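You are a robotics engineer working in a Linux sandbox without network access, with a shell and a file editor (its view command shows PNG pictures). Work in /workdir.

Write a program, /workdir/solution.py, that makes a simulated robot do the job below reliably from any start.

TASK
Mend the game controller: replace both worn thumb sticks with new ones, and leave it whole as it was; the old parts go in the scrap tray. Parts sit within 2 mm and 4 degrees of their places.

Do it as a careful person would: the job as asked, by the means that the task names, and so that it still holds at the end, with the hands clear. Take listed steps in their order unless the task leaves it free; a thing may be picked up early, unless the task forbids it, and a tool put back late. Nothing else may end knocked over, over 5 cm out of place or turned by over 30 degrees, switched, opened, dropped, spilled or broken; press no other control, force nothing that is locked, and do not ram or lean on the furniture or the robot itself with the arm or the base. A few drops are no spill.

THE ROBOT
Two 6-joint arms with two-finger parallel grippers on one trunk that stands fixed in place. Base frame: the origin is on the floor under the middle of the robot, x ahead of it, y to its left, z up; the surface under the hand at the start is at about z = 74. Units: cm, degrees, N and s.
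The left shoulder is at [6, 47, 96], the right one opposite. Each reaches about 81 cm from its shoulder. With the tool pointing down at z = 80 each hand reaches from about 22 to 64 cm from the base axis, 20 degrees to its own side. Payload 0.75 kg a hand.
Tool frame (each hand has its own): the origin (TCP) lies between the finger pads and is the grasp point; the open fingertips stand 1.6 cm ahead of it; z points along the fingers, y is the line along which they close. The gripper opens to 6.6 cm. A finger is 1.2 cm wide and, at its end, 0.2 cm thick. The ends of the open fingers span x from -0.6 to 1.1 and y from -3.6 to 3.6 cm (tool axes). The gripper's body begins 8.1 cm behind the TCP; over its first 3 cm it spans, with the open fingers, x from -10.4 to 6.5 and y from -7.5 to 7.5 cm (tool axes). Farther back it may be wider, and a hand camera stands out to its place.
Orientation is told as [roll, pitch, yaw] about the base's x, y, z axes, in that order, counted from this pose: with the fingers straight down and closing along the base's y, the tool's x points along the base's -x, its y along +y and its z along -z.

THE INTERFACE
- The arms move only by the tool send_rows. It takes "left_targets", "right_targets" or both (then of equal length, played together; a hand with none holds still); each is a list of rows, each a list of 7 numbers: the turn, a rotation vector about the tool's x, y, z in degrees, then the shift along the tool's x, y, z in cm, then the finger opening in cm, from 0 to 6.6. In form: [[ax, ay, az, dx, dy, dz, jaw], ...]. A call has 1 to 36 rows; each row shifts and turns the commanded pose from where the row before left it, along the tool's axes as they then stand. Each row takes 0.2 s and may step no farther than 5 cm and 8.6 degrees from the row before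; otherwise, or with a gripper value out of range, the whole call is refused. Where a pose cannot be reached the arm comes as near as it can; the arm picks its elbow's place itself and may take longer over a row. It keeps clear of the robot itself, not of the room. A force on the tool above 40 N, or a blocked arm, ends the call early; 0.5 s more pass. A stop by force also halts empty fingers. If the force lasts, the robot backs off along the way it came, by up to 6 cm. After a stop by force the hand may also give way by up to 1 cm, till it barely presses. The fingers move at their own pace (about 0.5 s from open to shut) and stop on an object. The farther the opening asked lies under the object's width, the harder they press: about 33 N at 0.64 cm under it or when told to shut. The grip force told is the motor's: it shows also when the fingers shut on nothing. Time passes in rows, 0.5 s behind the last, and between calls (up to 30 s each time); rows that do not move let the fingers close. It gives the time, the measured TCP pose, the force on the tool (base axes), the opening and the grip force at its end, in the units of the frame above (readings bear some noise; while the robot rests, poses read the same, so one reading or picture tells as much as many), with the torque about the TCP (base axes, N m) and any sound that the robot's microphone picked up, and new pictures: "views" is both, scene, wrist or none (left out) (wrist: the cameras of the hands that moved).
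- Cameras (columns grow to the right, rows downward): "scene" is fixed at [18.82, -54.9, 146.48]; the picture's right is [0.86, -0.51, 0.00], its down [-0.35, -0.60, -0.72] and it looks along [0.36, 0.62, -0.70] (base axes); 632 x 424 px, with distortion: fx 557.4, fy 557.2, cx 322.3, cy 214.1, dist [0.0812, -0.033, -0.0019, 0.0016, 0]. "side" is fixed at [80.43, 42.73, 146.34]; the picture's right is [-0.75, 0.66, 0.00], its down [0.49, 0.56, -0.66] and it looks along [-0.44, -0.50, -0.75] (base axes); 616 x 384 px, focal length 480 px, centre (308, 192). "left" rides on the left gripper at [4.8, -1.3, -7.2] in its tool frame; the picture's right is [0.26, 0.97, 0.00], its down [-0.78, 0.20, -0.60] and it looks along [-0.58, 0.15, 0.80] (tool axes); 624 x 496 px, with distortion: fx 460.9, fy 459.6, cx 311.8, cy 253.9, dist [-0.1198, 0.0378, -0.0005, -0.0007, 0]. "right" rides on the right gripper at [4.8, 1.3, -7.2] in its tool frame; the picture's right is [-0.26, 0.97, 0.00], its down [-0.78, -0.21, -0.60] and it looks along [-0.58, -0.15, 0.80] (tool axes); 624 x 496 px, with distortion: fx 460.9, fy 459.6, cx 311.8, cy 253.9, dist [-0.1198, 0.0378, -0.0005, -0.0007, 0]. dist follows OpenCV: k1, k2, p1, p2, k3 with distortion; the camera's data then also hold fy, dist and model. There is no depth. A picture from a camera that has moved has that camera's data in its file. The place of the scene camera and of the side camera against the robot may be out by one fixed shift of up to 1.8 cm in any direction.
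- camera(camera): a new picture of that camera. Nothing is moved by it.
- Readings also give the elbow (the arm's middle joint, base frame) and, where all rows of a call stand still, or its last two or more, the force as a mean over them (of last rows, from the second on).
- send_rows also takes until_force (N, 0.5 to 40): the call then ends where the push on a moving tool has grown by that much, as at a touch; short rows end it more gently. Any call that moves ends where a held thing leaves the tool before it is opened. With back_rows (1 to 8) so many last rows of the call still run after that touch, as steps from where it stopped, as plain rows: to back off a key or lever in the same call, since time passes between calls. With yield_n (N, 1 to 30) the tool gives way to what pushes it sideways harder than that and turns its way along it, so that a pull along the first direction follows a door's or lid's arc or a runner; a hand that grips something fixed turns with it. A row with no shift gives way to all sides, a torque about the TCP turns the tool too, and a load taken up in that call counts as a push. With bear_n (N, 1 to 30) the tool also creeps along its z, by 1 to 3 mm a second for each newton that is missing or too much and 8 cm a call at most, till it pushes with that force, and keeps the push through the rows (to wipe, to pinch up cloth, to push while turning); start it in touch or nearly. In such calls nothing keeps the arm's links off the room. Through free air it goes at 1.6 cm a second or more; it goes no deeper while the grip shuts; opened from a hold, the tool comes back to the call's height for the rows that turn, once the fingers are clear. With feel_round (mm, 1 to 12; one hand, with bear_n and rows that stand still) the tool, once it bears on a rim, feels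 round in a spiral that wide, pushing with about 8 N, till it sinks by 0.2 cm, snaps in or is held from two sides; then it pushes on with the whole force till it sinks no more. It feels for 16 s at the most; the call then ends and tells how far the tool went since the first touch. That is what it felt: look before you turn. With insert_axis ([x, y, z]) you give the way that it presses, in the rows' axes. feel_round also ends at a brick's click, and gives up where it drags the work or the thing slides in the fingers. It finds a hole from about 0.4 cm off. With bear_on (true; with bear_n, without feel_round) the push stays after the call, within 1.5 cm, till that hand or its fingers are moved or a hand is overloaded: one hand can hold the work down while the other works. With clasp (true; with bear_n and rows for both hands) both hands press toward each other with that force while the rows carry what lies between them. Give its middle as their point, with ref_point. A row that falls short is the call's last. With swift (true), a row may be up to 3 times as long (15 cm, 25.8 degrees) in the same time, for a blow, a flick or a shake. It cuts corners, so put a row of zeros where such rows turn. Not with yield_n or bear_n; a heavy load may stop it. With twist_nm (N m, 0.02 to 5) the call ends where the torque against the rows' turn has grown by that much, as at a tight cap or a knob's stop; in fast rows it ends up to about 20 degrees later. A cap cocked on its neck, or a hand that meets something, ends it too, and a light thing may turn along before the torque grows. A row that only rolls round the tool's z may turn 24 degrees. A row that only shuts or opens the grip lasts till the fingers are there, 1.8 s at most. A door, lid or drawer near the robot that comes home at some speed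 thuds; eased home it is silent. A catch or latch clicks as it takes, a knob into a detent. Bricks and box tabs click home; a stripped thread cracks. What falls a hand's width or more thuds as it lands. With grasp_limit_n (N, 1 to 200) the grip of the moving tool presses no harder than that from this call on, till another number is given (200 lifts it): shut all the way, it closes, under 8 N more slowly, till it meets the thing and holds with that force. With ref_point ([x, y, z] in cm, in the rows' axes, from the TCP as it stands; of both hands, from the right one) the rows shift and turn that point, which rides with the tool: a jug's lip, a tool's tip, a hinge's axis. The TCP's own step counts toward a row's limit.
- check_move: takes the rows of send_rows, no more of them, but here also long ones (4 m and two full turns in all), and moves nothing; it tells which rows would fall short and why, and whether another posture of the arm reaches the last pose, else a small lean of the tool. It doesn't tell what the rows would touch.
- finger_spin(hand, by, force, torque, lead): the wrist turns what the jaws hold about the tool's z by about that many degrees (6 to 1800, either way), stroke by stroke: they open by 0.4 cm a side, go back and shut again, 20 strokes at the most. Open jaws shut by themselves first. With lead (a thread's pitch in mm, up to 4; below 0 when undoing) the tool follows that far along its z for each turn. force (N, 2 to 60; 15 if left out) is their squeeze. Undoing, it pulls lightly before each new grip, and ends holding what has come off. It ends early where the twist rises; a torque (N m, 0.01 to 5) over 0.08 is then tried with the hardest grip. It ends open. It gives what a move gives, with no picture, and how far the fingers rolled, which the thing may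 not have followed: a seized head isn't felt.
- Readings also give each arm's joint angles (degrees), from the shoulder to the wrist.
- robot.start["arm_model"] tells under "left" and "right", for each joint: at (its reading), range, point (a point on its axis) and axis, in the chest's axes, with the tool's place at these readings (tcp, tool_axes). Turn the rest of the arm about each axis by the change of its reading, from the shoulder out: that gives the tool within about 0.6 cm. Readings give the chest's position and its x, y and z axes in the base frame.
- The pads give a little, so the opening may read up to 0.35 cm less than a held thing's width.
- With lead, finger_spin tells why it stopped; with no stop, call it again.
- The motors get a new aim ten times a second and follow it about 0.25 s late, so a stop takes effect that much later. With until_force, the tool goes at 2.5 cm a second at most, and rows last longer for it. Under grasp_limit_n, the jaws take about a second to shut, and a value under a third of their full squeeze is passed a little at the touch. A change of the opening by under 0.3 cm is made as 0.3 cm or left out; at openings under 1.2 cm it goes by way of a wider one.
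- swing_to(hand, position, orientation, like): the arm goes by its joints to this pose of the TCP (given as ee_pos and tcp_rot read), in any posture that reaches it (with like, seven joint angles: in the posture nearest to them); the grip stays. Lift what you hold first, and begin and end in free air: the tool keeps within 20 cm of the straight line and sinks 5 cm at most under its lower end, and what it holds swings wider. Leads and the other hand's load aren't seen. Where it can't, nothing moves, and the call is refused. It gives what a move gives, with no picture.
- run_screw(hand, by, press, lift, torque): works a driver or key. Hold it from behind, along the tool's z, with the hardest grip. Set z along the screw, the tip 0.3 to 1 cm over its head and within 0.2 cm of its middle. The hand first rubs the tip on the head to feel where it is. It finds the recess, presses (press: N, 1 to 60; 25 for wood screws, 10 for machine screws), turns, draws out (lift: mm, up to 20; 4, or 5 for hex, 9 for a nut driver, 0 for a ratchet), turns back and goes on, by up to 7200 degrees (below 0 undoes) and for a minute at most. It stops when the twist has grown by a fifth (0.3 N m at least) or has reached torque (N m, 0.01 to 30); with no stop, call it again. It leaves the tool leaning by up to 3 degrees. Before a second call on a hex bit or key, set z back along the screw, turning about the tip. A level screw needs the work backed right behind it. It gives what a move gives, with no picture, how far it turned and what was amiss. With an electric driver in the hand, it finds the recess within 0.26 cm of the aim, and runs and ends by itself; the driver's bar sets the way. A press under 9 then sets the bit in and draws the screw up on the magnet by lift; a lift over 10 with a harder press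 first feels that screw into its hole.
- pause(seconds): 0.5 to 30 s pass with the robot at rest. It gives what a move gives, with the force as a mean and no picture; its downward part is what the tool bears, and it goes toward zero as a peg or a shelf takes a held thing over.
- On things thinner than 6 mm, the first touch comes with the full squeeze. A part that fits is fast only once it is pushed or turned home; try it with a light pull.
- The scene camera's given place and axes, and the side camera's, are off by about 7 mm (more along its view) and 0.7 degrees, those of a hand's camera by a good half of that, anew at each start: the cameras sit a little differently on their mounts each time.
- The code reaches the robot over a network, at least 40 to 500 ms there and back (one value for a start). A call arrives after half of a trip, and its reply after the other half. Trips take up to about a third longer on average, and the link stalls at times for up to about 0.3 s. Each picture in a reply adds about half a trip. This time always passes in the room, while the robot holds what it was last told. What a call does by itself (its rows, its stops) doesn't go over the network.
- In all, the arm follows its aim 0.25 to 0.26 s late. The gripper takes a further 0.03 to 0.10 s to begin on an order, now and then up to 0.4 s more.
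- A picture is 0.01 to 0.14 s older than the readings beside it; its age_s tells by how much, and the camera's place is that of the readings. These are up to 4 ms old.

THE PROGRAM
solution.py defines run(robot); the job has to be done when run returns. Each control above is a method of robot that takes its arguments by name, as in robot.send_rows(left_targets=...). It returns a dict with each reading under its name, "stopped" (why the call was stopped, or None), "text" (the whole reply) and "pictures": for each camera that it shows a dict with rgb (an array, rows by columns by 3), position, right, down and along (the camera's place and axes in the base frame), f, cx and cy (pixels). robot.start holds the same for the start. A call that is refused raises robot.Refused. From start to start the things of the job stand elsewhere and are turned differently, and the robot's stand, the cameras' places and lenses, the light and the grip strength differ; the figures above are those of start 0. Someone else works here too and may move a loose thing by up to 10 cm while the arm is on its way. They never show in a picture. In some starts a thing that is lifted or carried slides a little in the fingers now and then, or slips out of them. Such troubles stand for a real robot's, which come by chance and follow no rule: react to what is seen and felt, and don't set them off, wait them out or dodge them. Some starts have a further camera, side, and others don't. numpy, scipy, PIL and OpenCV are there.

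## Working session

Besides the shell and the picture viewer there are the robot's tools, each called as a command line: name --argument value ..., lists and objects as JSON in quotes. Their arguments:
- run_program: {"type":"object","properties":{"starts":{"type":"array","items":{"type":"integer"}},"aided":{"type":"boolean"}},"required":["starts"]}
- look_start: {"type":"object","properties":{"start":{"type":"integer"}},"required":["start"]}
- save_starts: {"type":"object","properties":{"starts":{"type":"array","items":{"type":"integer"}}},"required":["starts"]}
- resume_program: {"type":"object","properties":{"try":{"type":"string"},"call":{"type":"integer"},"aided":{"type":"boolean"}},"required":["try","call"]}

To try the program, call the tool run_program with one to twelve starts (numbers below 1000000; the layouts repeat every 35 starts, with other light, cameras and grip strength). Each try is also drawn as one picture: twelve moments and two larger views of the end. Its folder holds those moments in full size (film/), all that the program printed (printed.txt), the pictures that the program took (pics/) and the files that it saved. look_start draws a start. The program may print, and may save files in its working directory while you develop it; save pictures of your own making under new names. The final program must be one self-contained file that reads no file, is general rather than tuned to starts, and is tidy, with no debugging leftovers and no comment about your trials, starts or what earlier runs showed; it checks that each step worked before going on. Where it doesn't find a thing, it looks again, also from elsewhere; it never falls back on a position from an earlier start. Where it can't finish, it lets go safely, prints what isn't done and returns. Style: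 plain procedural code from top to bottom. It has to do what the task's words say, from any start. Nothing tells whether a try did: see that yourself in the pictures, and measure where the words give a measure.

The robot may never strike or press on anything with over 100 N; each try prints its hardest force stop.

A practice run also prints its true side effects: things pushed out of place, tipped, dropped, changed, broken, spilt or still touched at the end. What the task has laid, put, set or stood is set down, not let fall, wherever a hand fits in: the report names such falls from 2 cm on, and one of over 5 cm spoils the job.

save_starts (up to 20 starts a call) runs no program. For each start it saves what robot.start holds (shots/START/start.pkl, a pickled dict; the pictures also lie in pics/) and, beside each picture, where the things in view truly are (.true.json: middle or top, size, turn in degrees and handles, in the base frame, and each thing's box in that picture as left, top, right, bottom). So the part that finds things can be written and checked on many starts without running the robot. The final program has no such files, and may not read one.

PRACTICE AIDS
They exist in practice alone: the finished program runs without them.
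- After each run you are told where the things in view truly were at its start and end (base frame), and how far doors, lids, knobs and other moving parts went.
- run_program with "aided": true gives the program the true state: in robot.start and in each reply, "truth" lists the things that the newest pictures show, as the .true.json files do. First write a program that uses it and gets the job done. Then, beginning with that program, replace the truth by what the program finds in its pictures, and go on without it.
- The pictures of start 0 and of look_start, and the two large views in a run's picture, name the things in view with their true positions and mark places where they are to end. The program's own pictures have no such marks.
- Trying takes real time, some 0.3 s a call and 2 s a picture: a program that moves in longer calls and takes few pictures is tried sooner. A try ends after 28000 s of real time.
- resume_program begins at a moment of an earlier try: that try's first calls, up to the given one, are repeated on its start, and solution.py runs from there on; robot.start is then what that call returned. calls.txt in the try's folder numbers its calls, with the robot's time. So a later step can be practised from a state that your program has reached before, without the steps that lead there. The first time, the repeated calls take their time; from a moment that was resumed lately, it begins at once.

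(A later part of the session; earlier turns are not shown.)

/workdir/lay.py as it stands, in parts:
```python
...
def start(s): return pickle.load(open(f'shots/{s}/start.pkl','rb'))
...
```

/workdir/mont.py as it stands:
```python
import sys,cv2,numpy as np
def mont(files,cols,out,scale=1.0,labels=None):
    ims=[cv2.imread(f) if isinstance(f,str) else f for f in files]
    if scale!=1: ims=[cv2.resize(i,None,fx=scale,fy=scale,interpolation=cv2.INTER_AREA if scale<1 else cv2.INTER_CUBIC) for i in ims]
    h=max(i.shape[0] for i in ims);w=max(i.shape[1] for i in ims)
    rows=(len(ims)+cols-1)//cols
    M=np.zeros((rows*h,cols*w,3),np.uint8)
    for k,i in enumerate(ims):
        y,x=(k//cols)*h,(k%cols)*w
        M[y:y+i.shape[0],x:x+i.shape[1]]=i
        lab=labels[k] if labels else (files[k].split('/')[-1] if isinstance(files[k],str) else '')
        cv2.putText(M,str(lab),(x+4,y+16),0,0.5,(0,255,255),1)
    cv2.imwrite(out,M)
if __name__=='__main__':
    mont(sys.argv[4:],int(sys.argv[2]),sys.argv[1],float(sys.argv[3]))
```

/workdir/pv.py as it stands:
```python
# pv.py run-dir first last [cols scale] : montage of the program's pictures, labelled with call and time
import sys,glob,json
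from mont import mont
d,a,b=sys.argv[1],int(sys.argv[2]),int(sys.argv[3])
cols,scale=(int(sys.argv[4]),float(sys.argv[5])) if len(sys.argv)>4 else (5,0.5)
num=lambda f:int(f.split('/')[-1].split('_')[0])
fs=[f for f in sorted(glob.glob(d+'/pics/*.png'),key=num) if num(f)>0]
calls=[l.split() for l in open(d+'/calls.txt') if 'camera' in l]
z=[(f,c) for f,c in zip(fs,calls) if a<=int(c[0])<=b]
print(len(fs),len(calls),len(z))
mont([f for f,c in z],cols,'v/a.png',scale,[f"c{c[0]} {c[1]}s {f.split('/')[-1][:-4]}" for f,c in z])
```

```bash
cd /workdir && python3 pv.py runs/062_start249 225 330 6 0.4; awk '$1>=225 && $1<=330' runs/062_start249/calls.txt | tr '\n' ';' | cut -c1-3000
```

```text
116 116 21
225 367.6 s send_rows;226 368.7 s send_rows;227 370.0 s send_rows;228 371.3 s send_rows;229 373.0 s send_rows;230 374.3 s send_rows;231 376.6 s send_rows;232 378.1 s send_rows;233 379.7 s send_rows;234 382.6 s send_rows;235 384.1 s send_rows;236 385.4 s send_rows;237 387.7 s send_rows;238 391.7 s send_rows;239 393.9 s send_rows;240 394.1 s camera;241 396.4 s send_rows;242 396.6 s camera;243 398.0 s send_rows;244 398.2 s camera;245 400.2 s send_rows;246 401.2 s send_rows;247 402.9 s send_rows;248 404.4 s send_rows;249 408.7 s send_rows;250 408.9 s camera;251 413.0 s send_rows;252 413.2 s camera;253 416.0 s send_rows;254 416.2 s camera;255 418.8 s send_rows;256 421.3 s send_rows;257 423.8 s send_rows;258 425.3 s send_rows;259 426.8 s send_rows;260 428.3 s send_rows;261 430.7 s send_rows;262 432.2 s send_rows;263 433.7 s send_rows;264 436.6 s send_rows;265 440.6 s send_rows;266 442.6 s send_rows;267 442.8 s camera;268 444.8 s send_rows;269 445.0 s camera;270 446.5 s send_rows;271 446.7 s camera;272 448.6 s send_rows;273 449.7 s send_rows;274 451.2 s send_rows;275 452.7 s send_rows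;276 457.1 s send_rows;277 457.3 s camera;278 461.2 s send_rows;279 461.4 s camera;280 464.1 s send_rows;281 466.6 s send_rows;282 466.8 s camera;283 469.5 s send_rows;284 472.0 s send_rows;285 473.5 s send_rows;286 475.6 s send_rows;287 477.1 s send_rows;288 479.4 s send_rows;289 480.9 s send_rows;290 482.4 s send_rows;291 485.0 s send_rows;292 489.1 s send_rows;293 491.0 s send_rows;294 491.2 s camera;295 493.2 s send_rows;296 493.4 s camera;297 494.9 s send_rows;298 495.1 s camera;299 497.0 s send_rows;300 498.1 s send_rows;301 499.6 s send_rows;302 501.1 s send_rows;303 505.4 s send_rows;304 505.6 s camera;305 509.9 s send_rows;306 510.1 s camera;307 512.8 s send_rows;308 515.3 s send_rows;309 515.5 s camera;310 518.2 s send_rows;311 520.7 s send_rows;312 522.2 s send_rows;313 524.4 s send_rows;314 525.9 s send_rows;315 528.2 s send_rows;316 529.7 s send_rows;317 531.4 s send_rows;318 534.3 s send_rows;319 538.4 s send_rows;320 540.4 s send_rows;321 540.6 s camera;322 542.6 s send_rows;323 542.8 s camera;324 544.3 s send_rows;325 544.5 s camera;326 546.4 s send_rows;327 547.5 s send_rows;328 549.1 s send_rows;329 550.6 s send_rows;330 555.0 s send_rows;
```

View /workdir/v/a.png

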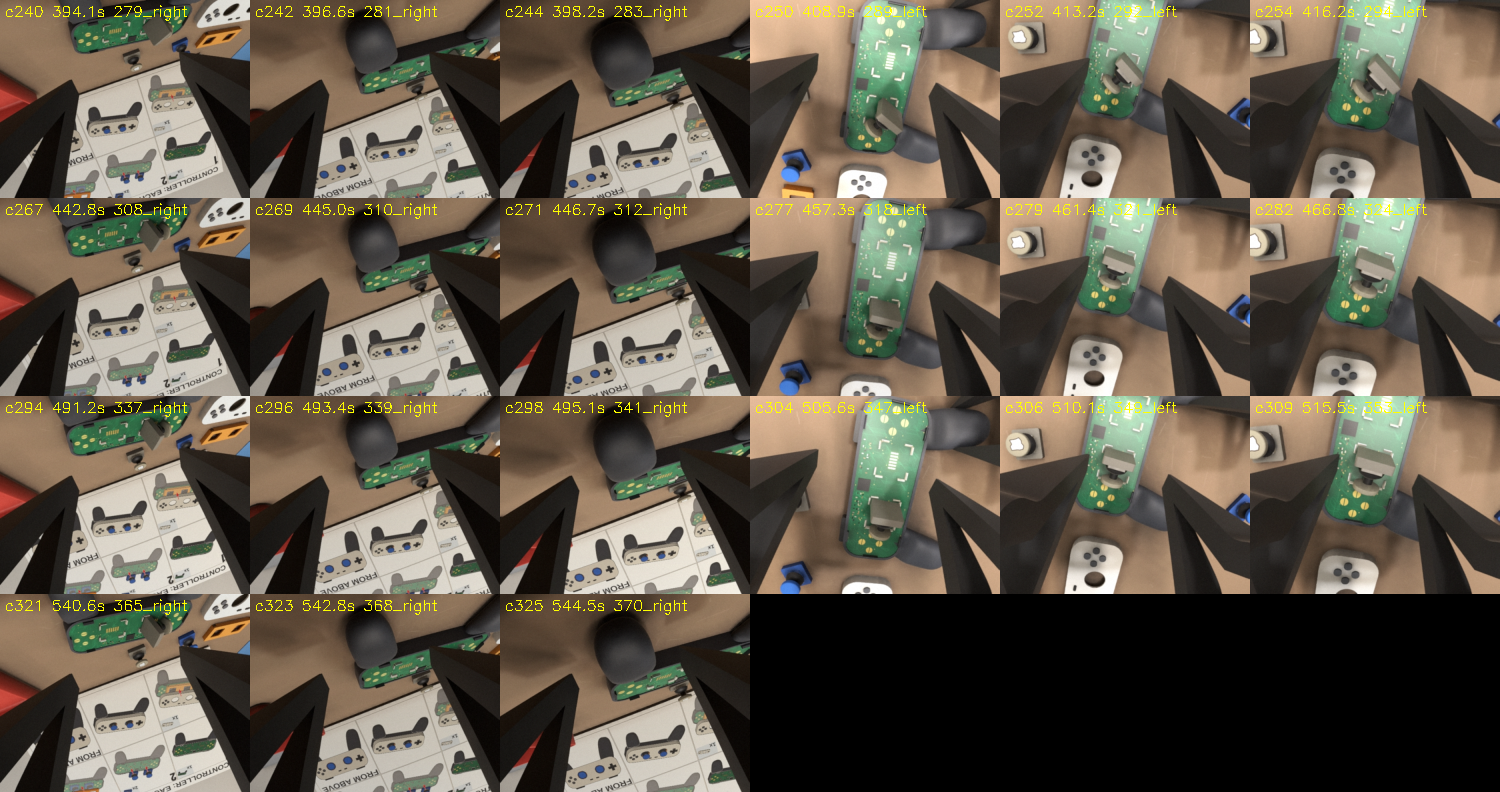

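```bash
cd /workdir && python3 pv.py runs/062_start249 175 241 4 0.6; awk '$1>=195 && $1<=241' runs/062_start249/calls.txt | tr '\n' ';' | cut -c1-3000; ls runs/062_start249/film
```

```text
116 116 14
195 324.0 s send_rows;196 325.5 s send_rows;197 325.7 s camera;198 327.4 s send_rows;199 328.5 s send_rows;200 328.7 s camera;201 330.2 s send_rows;202 332.5 s send_rows;203 332.7 s camera;204 334.5 s send_rows;205 335.9 s send_rows;206 337.1 s send_rows;207 338.4 s send_rows;208 339.8 s send_rows;209 340.9 s send_rows;210 343.2 s send_rows;211 344.7 s send_rows;212 347.1 s send_rows;213 347.2 s camera;214 351.1 s send_rows;215 351.4 s camera;216 354.1 s send_rows;217 354.4 s camera;218 357.1 s send_rows;219 359.6 s send_rows;220 362.1 s send_rows;221 363.6 s send_rows;222 363.8 s camera;223 365.4 s send_rows;224 366.5 s send_rows;225 367.6 s send_rows;226 368.7 s send_rows;227 370.0 s send_rows;228 371.3 s send_rows;229 373.0 s send_rows;230 374.3 s send_rows;231 376.6 s send_rows;232 378.1 s send_rows;233 379.7 s send_rows;234 382.6 s send_rows;235 384.1 s send_rows;236 385.4 s send_rows;237 387.7 s send_rows;238 391.7 s send_rows;239 393.9 s send_rows;240 394.1 s camera;241 396.4 s send_rows;
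00_0s.png
01_34s.png
02_63s.png
03_102s.png
04_148s.png
05_214s.png
06_267s.png
07_370s.png
08_515s.png
09_671s.png
10_745s.png
11_832s.png
```

View /workdir/v/a.png

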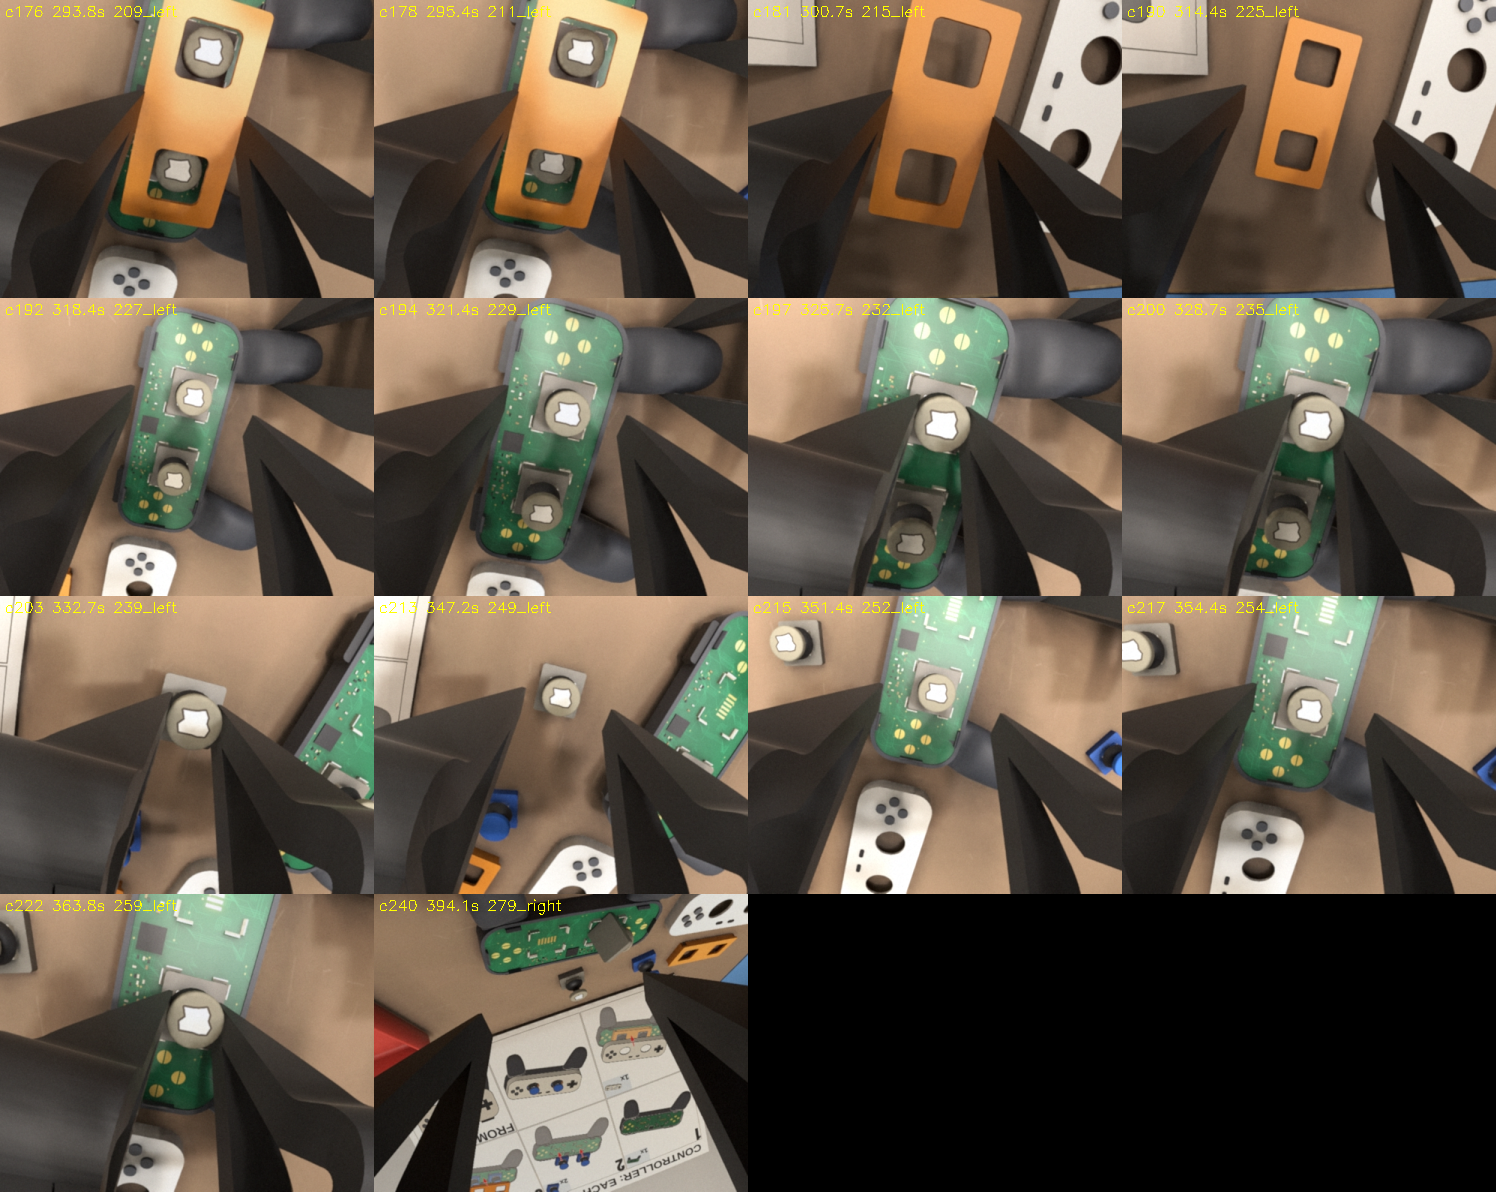

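```bash
cd /workdir && cat > peek.py <<'E'
def run(robot):
    print(robot.start["text"][:1500])
    r = robot.camera(camera="left")
    print(r["text"][:300])
    for t in r.get("truth", []):
        if any(k in str(t.get("name")) for k in ("worn", "game")):
            print({k: v for k, v in t.items() if k != "box"})
    robot.camera(camera="right")
E
cp peek.py solution.py
```

```text
(no output)
```

resume_program --try "062_start249" --call 226 --aided true

```text
start 249: the program ran to its end; ended at 369 s after 2 calls; force stops 0; side effects: gc body is still touched; gc worn0 is still touched; picture: runs/063_start249/film.png
truly, at the start (base frame, cm): game controller middle [36.1, 3.0, 75.1], turned -129.0 degrees; new thumb stick middle [50.2, 9.2, 75.3], turned 103.0 degrees; new thumb stick middle [39.1, -11.0, 75.3], turned -33.0 degrees; stick retainer middle [37.7, 1.7, 75.7], turned -129.0 degrees; controller faceplate middle [37.9, 1.5, 76.1], turned -129.0 degrees; worn thumb stick middle [39.1, 3.5, 76.6], turned -129.0 degrees; worn thumb stick middle [36.3, -0.1, 76.6], turned -129.0 degrees; scrap top [43.8, -22.0, 74.4], turned -90.0 degrees; scrap tray middle [43.8, -22.0, 75.4], turned -90.0 degrees; controller leaflet middle [65.9, -5.6, 87.3], turned -91.0 degrees; cloth tray middle [36.8, -45.0, 75.1], turned -90.0 degrees; phone frame middle [27.6, 41.0, 75.4], turned -90.0 degrees
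truly, at the end (base frame, cm): game controller middle [38.0, 1.2, 76.0], turned -101.0 degrees; new thumb stick middle [50.2, 9.2, 75.3], turned 103.0 degrees; new thumb stick middle [27.2, 7.3, 75.3], turned -131.0 degrees; controller faceplate middle [44.1, 17.1, 74.6], turned -103.0 degrees; worn thumb stick middle [40.5, 2.9, 77.8], turned -101.0 degrees; worn thumb stick middle [48.7, 0.7, 75.3], turned -87.0 degrees; scrap top [43.8, -22.0, 74.4], turned -90.0 degrees; scrap tray middle [43.8, -22.0, 75.4], turned -90.0 degrees; controller leaflet middle [65.9, -5.6, 87.3], turned -91.0 degrees; flat battery middle [36.8, 41.0, 75.4], turned -90.0 degrees; large parts rest middle [36.8, 41.0, 74.9], turned -90.0 degrees; phone back shell middle [46.0, 41.0, 75.5], turned -90.0 degrees; phone frame middle [27.6, 41.0, 75.4], turned -90.0 degrees; cloth tray middle [36.8, -45.0, 75.1], turned -90.0 degrees
time_s: 368.7
left_ee_pos: [40.59, 3.54, 78.96]
left_tcp_rot: [-0.2, 15.5, 80.2]
left_contact_force: [7.4, -10.3, -9.4]
left_ft_torque: [0.02, -0.25, 0.0]
left_gripper_width: 1.68
left_gripper_force: 33.3
left_joint angles: [47.1, 46.0, 0.0, 72.6, 15.4, 52.7, 118.8]
left_elbow: [23.49, 28.19, 112.5]
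right_ee_pos: [34.46, -5.73, 75.98]
right_tcp_rot: [11.6, -37.8, -8.1]
right_contact_force: [-1.2, -1.4, 22.1]
right_ft_torque: [-0.27, -0.21, 0.17]
right_gripper_width: 2.94
right_gripper_force: 31.2
right_joint angles: [67.6, 39.9, 0.0, 102.4, -69.1, 34.7, 129.8]
right_elbow: [15.09, -24.99, 115.21]
left joints allow a turn about the tool's z of: [290.0, -50.0]
chest position: [-0.02, -0.0, 96.0]
chest axes: [[1.0, 0.0, 0.0002], [0.0, 1.0, 0.0001], [-0.0002, -0.0001, 1.0]]
taken
{'name': 'game controller', 'centre': [38.0, 1.2, 76.0], 'size': [14.9, 11.0, 2.1], 'yaw': -101.0, 'tilt': 8, 'foot_top_z': [73.8, 78.1]}
{'name': 'worn thumb stick', 'centre': [40.5, 2.9, 77.8], 'size': [2.6, 2.4, 2.5], 'yaw': -101.0, 'tilt': 7, 'foot_top_z': [76.4, 79.2]}
{'name': 'worn thumb stick', 'centre': [48.7, 0.7, 75.3], 'size': [2.6, 2.4, 2.5], 'yaw': -87.0, 'tilt': 0, 'foot_top_z': [74.0, 76.5]}
```

resume_program --try "062_start249" --call 229 --aided true

```text
start 249: the program ran to its end; ended at 374 s after 2 calls; force stops 0; side effects: gc body is still touched; picture: runs/064_start249/film.png
truly, at the start (base frame, cm): game controller middle [36.1, 3.0, 75.1], turned -129.0 degrees; new thumb stick middle [50.2, 9.2, 75.3], turned 103.0 degrees; new thumb stick middle [39.1, -11.0, 75.3], turned -33.0 degrees; stick retainer middle [37.7, 1.7, 75.7], turned -129.0 degrees; controller faceplate middle [37.9, 1.5, 76.1], turned -129.0 degrees; worn thumb stick middle [39.1, 3.5, 76.6], turned -129.0 degrees; worn thumb stick middle [36.3, -0.1, 76.6], turned -129.0 degrees; scrap top [43.8, -22.0, 74.4], turned -90.0 degrees; scrap tray middle [43.8, -22.0, 75.4], turned -90.0 degrees; controller leaflet middle [65.9, -5.6, 87.3], turned -91.0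 degrees; cloth tray middle [36.8, -45.0, 75.1], turned -90.0 degrees; phone frame middle [27.6, 41.0, 75.4], turned -90.0 degrees
truly, at the end (base frame, cm): game controller middle [38.0, 1.2, 75.9], turned -101.0 degrees; new thumb stick middle [50.2, 9.2, 75.3], turned 103.0 degrees; new thumb stick middle [27.2, 7.3, 75.3], turned -131.0 degrees; stick retainer middle [51.8, 17.2, 74.4], turned -103.0 degrees; controller faceplate middle [44.1, 17.1, 74.6], turned -103.0 degrees; worn thumb stick middle [40.5, 2.8, 77.9], turned -100.0 degrees; worn thumb stick middle [48.7, 0.7, 75.3], turned -87.0 degrees; scrap top [43.8, -22.0, 74.4], turned -90.0 degrees; scrap tray middle [43.8, -22.0, 75.4], turned -90.0 degrees; controller leaflet middle [65.9, -5.6, 87.3], turned -91.0 degrees; flat battery middle [36.8, 41.0, 75.4], turned -90.0 degrees; large parts rest middle [36.8, 41.0, 74.9], turned -90.0 degrees; phone back shell middle [46.0, 41.0, 75.5], turned -90.0 degrees; phone frame middle [27.6, 41.0, 75.4], turned -90.0 degrees; cloth tray middle [36.8, -45.0, 75.1], turned -90.0 degrees
time_s: 373.0
left_ee_pos: [40.71, 3.44, 79.87]
left_tcp_rot: [-0.6, 16.1, 80.2]
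left_contact_force: [-0.6, -0.4, 0.4]
left_mean force: [-0.47, 0.61, 0.08]
left_ft_torque: [0.04, -0.06, 0.05]
left_gripper_width: 3.18
left_gripper_force: 0.0
left_joint angles: [47.0, 45.0, 0.0, 72.7, 15.6, 52.9, 118.8]
left_elbow: [23.28, 28.4, 113.01]
right_ee_pos: [34.48, -5.75, 75.98]
right_tcp_rot: [11.6, -37.8, -8.1]
right_contact_force: [-1.9, -0.1, 20.9]
right_mean force: [-1.13, -0.29, 21.42]
right_ft_torque: [-0.46, -0.15, 0.02]
right_gripper_width: 2.93
right_gripper_force: 30.9
right_joint angles: [67.6, 39.9, 0.0, 102.4, -69.1, 34.7, 129.8]
right_elbow: [15.1, -25.01, 115.2]
left joints allow a turn about the tool's z of: [290.0, -50.0]
chest position: [-0.02, 0.01, 96.0]
chest axes: [[1.0, 0.0, 0.0003], [0.0, 1.0, 0.0], [-0.0003, 0.0, 1.0]]
taken
{'name': 'game controller', 'centre': [38.0, 1.2, 75.9], 'size': [14.9, 11.0, 2.1], 'yaw': -101.0, 'tilt': 7, 'foot_top_z': [73.8, 78.0]}
{'name': 'worn thumb stick', 'centre': [40.5, 2.8, 77.9], 'size': [2.6, 2.4, 2.5], 'yaw': -100.0, 'tilt': 7, 'foot_top_z': [76.4, 79.3]}
{'name': 'worn thumb stick', 'centre': [48.7, 0.7, 75.3], 'size': [2.6, 2.4, 2.5], 'yaw': -87.0, 'tilt': 0, 'foot_top_z': [74.0, 76.5]}
```

resume_program --try "062_start249" --call 231 --aided true

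```text
start 249: the program ran to its end; ended at 377 s after 2 calls; force stops 0; side effects: gc body is still touched; picture: runs/065_start249/film.png
truly, at the start (base frame, cm): game controller middle [36.1, 3.0, 75.1], turned -129.0 degrees; new thumb stick middle [50.2, 9.2, 75.3], turned 103.0 degrees; new thumb stick middle [39.1, -11.0, 75.3], turned -33.0 degrees; stick retainer middle [37.7, 1.7, 75.7], turned -129.0 degrees; controller faceplate middle [37.9, 1.5, 76.1], turned -129.0 degrees; worn thumb stick middle [39.1, 3.5, 76.6], turned -129.0 degrees; worn thumb stick middle [36.3, -0.1, 76.6], turned -129.0 degrees; scrap top [43.8, -22.0, 74.4], turned -90.0 degrees; scrap tray middle [43.8, -22.0, 75.4], turned -90.0 degrees; controller leaflet middle [65.9, -5.6, 87.3], turned -91.0 degrees; cloth tray middle [36.8, -45.0, 75.1], turned -90.0 degrees; phone frame middle [27.6, 41.0, 75.4], turned -90.0 degrees
truly, at the end (base frame, cm): game controller middle [38.0, 1.2, 75.9], turned -101.0 degrees; new thumb stick middle [50.2, 9.2, 75.3], turned 103.0 degrees; new thumb stick middle [27.2, 7.3, 75.3], turned -131.0 degrees; stick retainer middle [51.8, 17.2, 74.4], turned -103.0 degrees; controller faceplate middle [44.1, 17.1, 74.6], turned -103.0 degrees; worn thumb stick middle [40.5, 2.8, 77.9], turned -100.0 degrees; worn thumb stick middle [48.7, 0.7, 75.3], turned -87.0 degrees; scrap top [43.8, -22.0, 74.4], turned -90.0 degrees; scrap tray middle [43.8, -22.0, 75.4], turned -90.0 degrees; controller leaflet middle [65.9, -5.6, 87.3], turned -91.0 degrees; flat battery middle [36.8, 41.0, 75.4], turned -90.0 degrees; phone back shell middle [46.0, 41.0, 75.5], turned -90.0 degrees; large parts rest middle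 [36.8, 41.0, 74.9], turned -90.0 degrees; phone frame middle [27.6, 41.0, 75.4], turned -90.0 degrees; cloth tray middle [36.8, -45.0, 75.1], turned -90.0 degrees
time_s: 376.6
left_ee_pos: [40.69, 3.54, 84.42]
left_tcp_rot: [-0.8, 15.9, 79.7]
left_contact_force: [0.1, -0.8, -3.7]
left_ft_torque: [-0.07, -0.02, -0.06]
left_gripper_width: 3.18
left_gripper_force: 0.1
left_joint angles: [47.0, 40.8, 0.0, 71.2, 14.4, 58.6, 120.2]
left_elbow: [22.39, 29.39, 114.8]
right_ee_pos: [34.46, -5.74, 75.98]
right_tcp_rot: [11.6, -37.8, -8.1]
right_contact_force: [-1.0, -0.6, 21.9]
right_ft_torque: [-0.49, -0.15, 0.0]
right_gripper_width: 2.93
right_gripper_force: 31.0
right_joint angles: [67.6, 39.9, 0.0, 102.4, -69.1, 34.7, 129.8]
right_elbow: [15.09, -24.99, 115.21]
left joints allow a turn about the tool's z of: [290.0, -50.0]
chest position: [-0.02, 0.01, 96.0]
chest axes: [[1.0, 0.0, 0.0003], [0.0, 1.0, 0.0], [-0.0003, 0.0, 1.0]]
taken
{'name': 'game controller', 'centre': [38.0, 1.2, 75.9], 'size': [14.9, 11.0, 2.1], 'yaw': -101.0, 'tilt': 7, 'foot_top_z': [73.8, 78.0]}
{'name': 'worn thumb stick', 'centre': [40.5, 2.8, 77.9], 'size': [2.6, 2.4, 2.5], 'yaw': -100.0, 'tilt': 7, 'foot_top_z': [76.4, 79.3]}
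{'name': 'worn thumb stick', 'centre': [48.7, 0.7, 75.3], 'size': [2.6, 2.4, 2.5], 'yaw': -87.0, 'tilt': 0, 'foot_top_z': [74.0, 76.5]}
```

View /workdir/runs/062_start259/film.png

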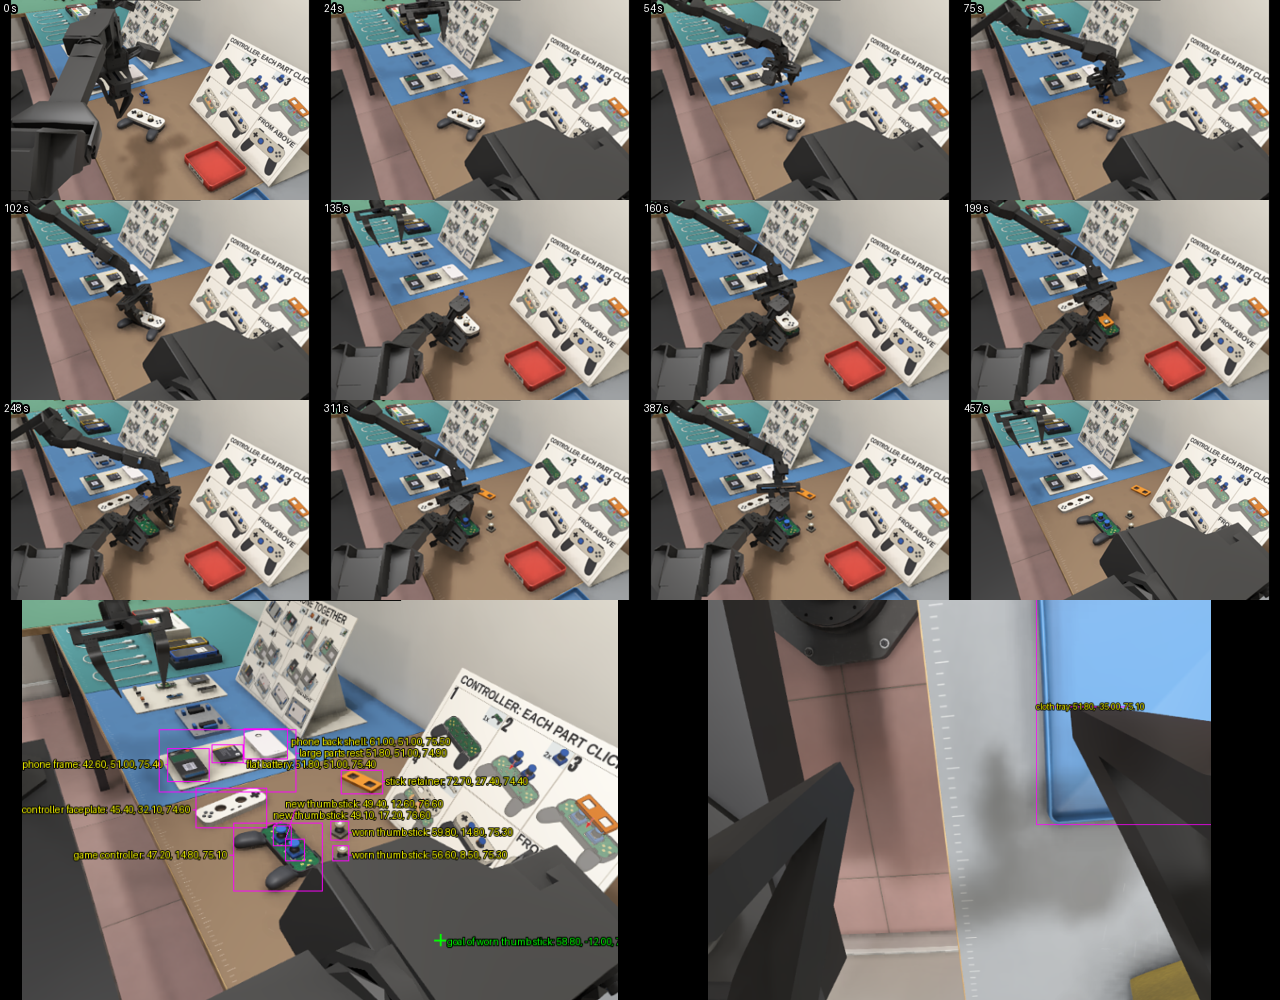

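```bash
cd /workdir && cat > peek.py <<'E'
def run(robot):
    print([l for l in robot.start["text"].splitlines() if l.startswith(("left_ee", "left_cont", "left_grip", "right_cont", "right_ee", "right_grip")) or "heard" in l])
    r = robot.camera(camera="left")
    for t in r.get("truth", []):
        if any(k in str(t.get("name")) for k in ("worn", "game")):
            print(t["centre"], t["tilt"], end="; ")
E
cp peek.py solution.py
```

```text
(no output)
```

resume_program --try "062_start249" --call 225 --aided true

```text
start 249: the program ran to its end; ended at 368 s after 1 calls; force stops 0; side effects: gc body is still touched; gc worn0 is still touched; picture: runs/066_start249/film.png
truly, at the start (base frame, cm): game controller middle [36.1, 3.0, 75.1], turned -129.0 degrees; new thumb stick middle [50.2, 9.2, 75.3], turned 103.0 degrees; new thumb stick middle [39.1, -11.0, 75.3], turned -33.0 degrees; stick retainer middle [37.7, 1.7, 75.7], turned -129.0 degrees; controller faceplate middle [37.9, 1.5, 76.1], turned -129.0 degrees; worn thumb stick middle [39.1, 3.5, 76.6], turned -129.0 degrees; worn thumb stick middle [36.3, -0.1, 76.6], turned -129.0 degrees; scrap top [43.8, -22.0, 74.4], turned -90.0 degrees; scrap tray middle [43.8, -22.0, 75.4], turned -90.0 degrees; controller leaflet middle [65.9, -5.6, 87.3], turned -91.0 degrees; cloth tray middle [36.8, -45.0, 75.1], turned -90.0 degrees; phone frame middle [27.6, 41.0, 75.4], turned -90.0 degrees
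truly, at the end (base frame, cm): game controller middle [38.1, 1.2, 75.8], turned -101.0 degrees; new thumb stick middle [50.2, 9.2, 75.3], turned 103.0 degrees; new thumb stick middle [27.2, 7.3, 75.3], turned -131.0 degrees; controller faceplate middle [44.1, 17.1, 74.6], turned -103.0 degrees; worn thumb stick middle [40.5, 2.9, 77.6], turned -101.0 degrees; worn thumb stick middle [48.7, 0.7, 75.3], turned -87.0 degrees; scrap top [43.8, -22.0, 74.4], turned -90.0 degrees; scrap tray middle [43.8, -22.0, 75.4], turned -90.0 degrees; controller leaflet middle [65.9, -5.6, 87.3], turned -91.0 degrees; flat battery middle [36.8, 41.0, 75.4], turned -90.0 degrees; large parts rest middle [36.8, 41.0, 74.9], turned -90.0 degrees; phone back shell middle [46.0, 41.0, 75.5], turned -90.0 degrees; phone frame middle [27.6, 41.0, 75.4], turned -90.0 degrees; cloth tray middle [36.8, -45.0, 75.1], turned -90.0 degrees
['left_ee_pos: [40.63, 3.57, 78.76]', 'left_contact_force: [8.1, -10.5, -8.6]', 'left_gripper_width: 1.68', 'left_gripper_force: 33.3', 'right_ee_pos: [34.46, -5.73, 75.98]', 'right_contact_force: [-1.1, -1.0, 21.9]', 'right_gripper_width: 2.95', 'right_gripper_force: 31.5']
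[38.1, 1.2, 75.8] 6; [40.5, 2.9, 77.6] 6; [48.7, 0.7, 75.3] 0;
```

resume_program --try "062_start249" --call 228 --aided true

```text
start 249: the program ran to its end; ended at 372 s after 1 calls; force stops 0; side effects: gc body is still touched; gc worn0 is still touched; picture: runs/067_start249/film.png
truly, at the start (base frame, cm): game controller middle [36.1, 3.0, 75.1], turned -129.0 degrees; new thumb stick middle [50.2, 9.2, 75.3], turned 103.0 degrees; new thumb stick middle [39.1, -11.0, 75.3], turned -33.0 degrees; stick retainer middle [37.7, 1.7, 75.7], turned -129.0 degrees; controller faceplate middle [37.9, 1.5, 76.1], turned -129.0 degrees; worn thumb stick middle [39.1, 3.5, 76.6], turned -129.0 degrees; worn thumb stick middle [36.3, -0.1, 76.6], turned -129.0 degrees; scrap top [43.8, -22.0, 74.4], turned -90.0 degrees; scrap tray middle [43.8, -22.0, 75.4], turned -90.0 degrees; controller leaflet middle [65.9, -5.6, 87.3], turned -91.0 degrees; cloth tray middle [36.8, -45.0, 75.1], turned -90.0 degrees; phone frame middle [27.6, 41.0, 75.4], turned -90.0 degrees
truly, at the end (base frame, cm): game controller middle [38.0, 1.2, 75.9], turned -101.0 degrees; new thumb stick middle [50.2, 9.2, 75.3], turned 103.0 degrees; new thumb stick middle [27.2, 7.3, 75.3], turned -131.0 degrees; stick retainer middle [51.8, 17.2, 74.4], turned -103.0 degrees; controller faceplate middle [44.1, 17.1, 74.6], turned -103.0 degrees; worn thumb stick middle [40.6, 2.8, 78.7], turned -101.0 degrees; worn thumb stick middle [48.7, 0.7, 75.3], turned -87.0 degrees; scrap top [43.8, -22.0, 74.4], turned -90.0 degrees; scrap tray middle [43.8, -22.0, 75.4], turned -90.0 degrees; controller leaflet middle [65.9, -5.6, 87.3], turned -91.0 degrees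; flat battery middle [36.8, 41.0, 75.4], turned -90.0 degrees; large parts rest middle [36.8, 41.0, 74.9], turned -90.0 degrees; phone back shell middle [46.0, 41.0, 75.5], turned -90.0 degrees; phone frame middle [27.6, 41.0, 75.4], turned -90.0 degrees; cloth tray middle [36.8, -45.0, 75.1], turned -90.0 degrees
['left_ee_pos: [40.73, 3.46, 79.86]', 'left_contact_force: [6.1, -7.7, -3.4]', 'left_gripper_width: 1.68', 'left_gripper_force: 33.3', 'right_ee_pos: [34.46, -5.74, 75.98]', 'right_contact_force: [-1.1, -0.8, 21.9]', 'right_gripper_width: 2.93', 'right_gripper_force: 31.1', 'heard: pop']
[38.0, 1.2, 75.9] 7; [40.6, 2.8, 78.7] 7; [48.7, 0.7, 75.3] 0;
```

```bash
cd /workdir && cat src/z_dev.py main.py mt.py off.py dev.sh sub.py t59.py
```

```text
import pickle
np.set_printoptions(suppress=True, precision=2, linewidth=200)
LOG = open("log.txt", "a")
N = [0, 0]
def say(*a):
    print(*a, file=LOG, flush=True)
def show(T):
    return 'None' if T is None else '(%.2f %.2f %.2f | %.1f %.1f yaw %.1f)' % (*T[:3, 3], *lean_of(T)[:2], yaw_of(T))
def trace(hand, r):
    extra = [l[:140] for l in r['text'].split('\n') if not l.startswith(('left_', 'right_', 'chest', 'time_s', 'left joints', 'right joints'))]
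    g = gap(read(hand), S[hand]['aim'])
    say('  t=%.1f' % r['time_s'], hand[0], show(where(hand)), 'F', r[hand + '_contact_force'], 'jaw', r[hand + '_gripper_width'], 'lag', g[3:], *extra)
    S.setdefault('log', []).append(dict(h=hand, aim=S[hand]['aim'], r={k: v for k, v in r.items() if k != 'pictures'}))
def report(hand, G, heard):
    say('      miss', gap(G, where(hand))[3:], 'sag', S[hand]['sag'])
def keep(pic, *a):
    if S.get('offline'): return
    N[1] += 1
    pickle.dump(({k: v for k, v in pic.items() if k != 'log' and isinstance(k, str)}, eye_of(pic), a, set(S['fitted']), S['truth'].get('truth')), open('fallen%02d.pkl' % N[1], 'wb'))
def shown(pic, kind, E, T, solids, own, fits, reach):
    if (reach == 7 or not reach and norm(T[:3, 3]) > 25) and not S.get('verbose'): return
    N[0] += 1; W = eye_of(pic) @ T
    say('  see#%d' % N[0], pic['hand'][0], kind, *['%d/%d' % f[1:] for f in fits], show(W), 'hand in it', show(inv(W) @ where(pic['hand'], pic['read'])))
    if S.get('quiet'): return
    im = pic['rgb'][:, :, ::-1].copy(); E = E[showing(pic, T, E, [*solids, *((T, B) for B in own)])]
    if len(E):
        q, n, ok = nearest_edges(pic, T, E, 3); uv = project(pic, carry(T, E[:, :3])); ok &= norm(q - uv, axis=1) < 1.2
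        for (u, v), g in zip(uv, ok): cv2.circle(im, (int(u * 8), int(v * 8)), 8, (0, 255, 0) if g else (0, 0, 255), -1, cv2.LINE_AA, 3)
    cv2.imwrite('see%03d_%s.jpg' % (N[0], kind), im)
def truth(*names, r=None):
    for t in (r or S.get('truth', {})).get('truth', []):
        if any(n in t['name'] for n in names): say('   TRUTH', t['name'], t.get('centre'), t['yaw'], t.get('tilt'), t.get('foot_top_z'))
def true_poses(name, r=None):
    return [pose(*t['centre'][:2], t['foot_top_z'][0], t['yaw']) for t in (r or S['robot'].start)['truth'] if name in t['name'] and 'centre' in t]
def save(name, **k):
    say('SAVED', name, 't', S['reply']['time_s'])
    S['reply'] = {a: b for a, b in S['reply'].items() if a != 'pictures'}
    pickle.dump(({a: b for a, b in S.items() if a not in ('robot', 'truth')}, k), open(name + '.pkl', 'wb'))
def restore(robot, blob):
    import base64
    s, k = pickle.loads(base64.b64decode(blob)); S.update(s); S.update(robot=robot); return k
def count(robot): pass
def dump(pictures):
    for n, T in S['lying'].items(): say('LYING', n, show(T))
    pickle.dump([{k: v for k, v in p.items() if k != 'log' and isinstance(k, str)} for p in pictures], open('survey.pkl', 'wb'))
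class Proxy:
    def __init__(s, robot): s.r = robot; s.open = None; s.start = robot.start; s.Refused = robot.Refused
    def __getattr__(s, k): return getattr(s.r, k)
    def send_rows(s, **k):
        if s.open:
            rows = k.get('left_targets') or k.get('right_targets')
            for row in rows[-3:]: row[6] = s.open
            s.open = None
        return s.r.send_rows(**k)
_send, _carry_over = send, carry_over
def send(hand, aims, **o):
    """emulated drop: the jaws are opened for the last rows of a shortened move"""
    k = S.get('drop_in')
    if k is not None and S[hand]['load']:
        S['drop_in'] = k - len(aims) + 1
        if S['drop_in'] < 0:
            S['drop_in'] = None; S['robot'].open = min(6.6, opening(hand) + 1.6)
            say('EMULATED DROP', S[hand]['load'], 'row', k, 'of', len(aims))
            _send(hand, (aims + aims[-1:] * 3)[:k + 3]); _send(hand, [raised(S[hand]['aim'], 3)] * 2); S[hand]['lost'] = True
            return ' stopped'
    return _send(hand, aims, **o)
def carry_over(hand, target):
    name = S[hand]['load']; key = (S.get('step'), name)
    fresh = key not in S.setdefault('dropped', []); S['dropped'].append(key)
    if fresh and DROPS(*key):
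        S['drop_in'] = int(RNG.uniform(2, 5 + max(apart(load_of(hand), target) / 2, twisted(load_of(hand), target) / 6)))
    _carry_over(hand, target); S['drop_in'] = None
DROPS = lambda step, name: False
RNG = np.random.default_rng()


def run(robot):
    robot = Proxy(robot)
    if "BLOB" in globals():
        first = restore(robot, BLOB)["next"]
    else:
        begin(robot); measure_cameras(); first = 0
    for k, (words, *step) in list(enumerate(STEPS[1:]))[first:LAST]:
        say("=====", k, words); S["step"] = k
        if not attempt(*step):
            print("Not done:", words)
            break
        save("s%d" % (k + 1), next=k + 1)
    attempt(withdraw)
LAST = 99


def topple(name, near, high):
    """dev: lay a stick down leaning so far that it falls over"""
    let_go()
    near = pose(*(near[:2, 3] + RNG.normal(0, 2, 2)), S["lying"][name][2, 3])
    spots = free_spots(name, near, RNG.permutation(12) * 30, solids(name))
    grips = [pose(0, 0, 1.0, yaw, 25) for yaw in range(0, 360, 30)]
    plan, value = plan_shift(name, spots, grips)
    if value < -2:
        return say("NO TOPPLE")
    hand, grip, spot = plan
    use(hand); grasp(hand, name, grip)
    carry_over(hand, spot)
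    G = raised(spot @ grip, 2.5)
    G = max((pose(*G[:3, 3], yaw_of(G) + a, -42) for a in (0, 30, -30, 60, -60, 90, -90)), key=lambda G: min(0.3, ease(hand, G, 3, solids(name))))
    say("TOPPLE", name, hand, show(spot), ease(hand, G, 3, solids(name)))
    move(hand, raised(where(hand), 1), G)
    spot = load_of(hand)
    release(hand)
    S["lying"][name] = level(spot, TABLE) @ pose(*RNG.normal(0, 1.5, 2)); S["fallen"].add(name)
    take_picture(hand); truth("stick")


def mishap(name, near):
    say("===== MISHAP", name)
    if attempt(lambda: S["tries"] > 1 or topple(name, near, RNG.uniform(0.5, 2.5))) and S["fallen"]:
        def step():
            if S["fallen"]:
                raise Trouble("toppled on purpose")
        print(name, "recovered:", attempt(step))
        take_picture("left"); truth("stick")


def run(robot):
    robot = Proxy(robot)
    begin(robot); measure_cameras()
    for k, (words, *step) in list(enumerate(STEPS[1:]))[:LAST]:
        say("=====", k, words); S["step"] = k
        if not attempt(*step):
            print("Not done:", words)
            break
        save("s%d" % (k + 1), next=k + 1)
        W = S["lying"]["controller"]
        if k == 0 and QUICK:
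            mishap("new 1", W @ pose(0, 8)); mishap("new 2", pose(45, 0)); break
        if k == 4:
            mishap("new 1", W @ pose(0, 8))
        if k == 8:
            mishap("worn 1", pose(45, -8))
    attempt(withdraw)
LAST = 99
QUICK = True
# offline helpers: rebuild a program picture from a run's pics folder
import json,cv2,glob,numpy as np
import dev_sol as P
from dev_sol import *
MOUNT={h:frame(np.c_[r,d,a],p) for h,(p,r,d,a) in dict(left=([4.8,-1.3,-7.2],[0.26,0.97,0],[-0.78,0.2,-0.6],[-0.58,0.15,0.8]),right=([4.8,1.3,-7.2],[-0.26,0.97,0],[-0.78,-0.21,-0.6],[-0.58,-0.15,0.8])).items()}
for h in MOUNT:
    u,_,v=np.linalg.svd(MOUNT[h][:3,:3]);MOUNT[h][:3,:3]=u@v
def pic(d,n,jaw=6.6):
    f=glob.glob(f'{d}/pics/{n:03d}_*.png')[0];hand=f[:-4].split('_')[-1]
    p=json.load(open(f[:-4]+'.json'));p['rgb']=cv2.imread(f)[:,:,::-1].copy()
    return dict(p,hand=hand,jaw=jaw,read=camera_pose(p)@inv(MOUNT[hand])@TIP)
def setup(d):
    S.update(left={},right={},lying={},fitted={"plate","retainer",*NEW},far=np.full(GRID.shape[1],70.),offline=True,quiet=True,truth={},fallen=set())
    for n,h in ((1,'left'),(2,'right')):
        S[h]['tilt']=np.eye(3);S[h]['eye'],q=find_fingers(pic(d,n))
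#!/bin/bash
cd /workdir; cat src/[a-y]_*.py src/z_dev.py main.py > dev_sol.py; python3 -c "import dev_sol"
def sub(f,a,b,n=1):
    f='src/'+[x for x in __import__('os').listdir('src') if x.startswith(f)][0] if len(f)==1 else f
    s=open(f).read(); assert s.count(a)==n,(f,s.count(a),a); open(f,'w').write(s.replace(a,b))
# offline: toppled sticks at random places; does the relaying plan stand them up, and in how many rounds?
import sys,time,pickle,glob
from dev_sol import *
import dev_sol as P
rng=np.random.default_rng(int(sys.argv[1]))
for k in range(int(sys.argv[2])):
    f=rng.choice(sorted(glob.glob('runs/051_start*/s[5-9].pkl')+glob.glob('runs/051_start*/s10.pkl')))
    s,_=pickle.load(open(f,'rb'));S.clear();S.update(s);S['holding']=False
    name=rng.choice([n for n in STICKS if n in S['lying']]);W=S['lying']['controller'];A=S['lying'][name]
    B=W if name in NEW or rng.random()<0.5 else S['lying']['tray']
    for _ in range(200):
        t=rng.random();x,y=A[:2,3]*t+B[:2,3]*(1-t)+rng.normal(0,2,2)
        T=pose(x,y,TABLE+1.3,rng.uniform(-180,180),101)
        if clearance(points_of(name,T),solids(name))>0.2: break
    S['lying'][name]=T;out=[];t=time.time()
    for r in range(4):
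        plan,v=plan_relaying(name)
        if v<-2: out.append('NONE %.1f'%v);break
        out.append('%s lean%.0f %.1f ->(%.0f %.0f yaw %.0f tilt %.0f)'%(plan[0],tilt_of(S['lying'][name]@plan[1]),v,*plan[2][:2,3],np.degrees(np.arctan2(plan[2][1,2],plan[2][0,2])),tilt_of(plan[2])))
        S['lying'][name]=plan[2]
        if tilt_of(plan[2])<45: break
    print(f[5:],name,'(%.0f %.0f yaw %.0f) room %.1f'%(x,y,np.degrees(np.arctan2(T[1,2],T[0,2])),clearance(points_of(name,T),solids(name))),out,'%.0fs'%(time.time()-t),flush=True)
```

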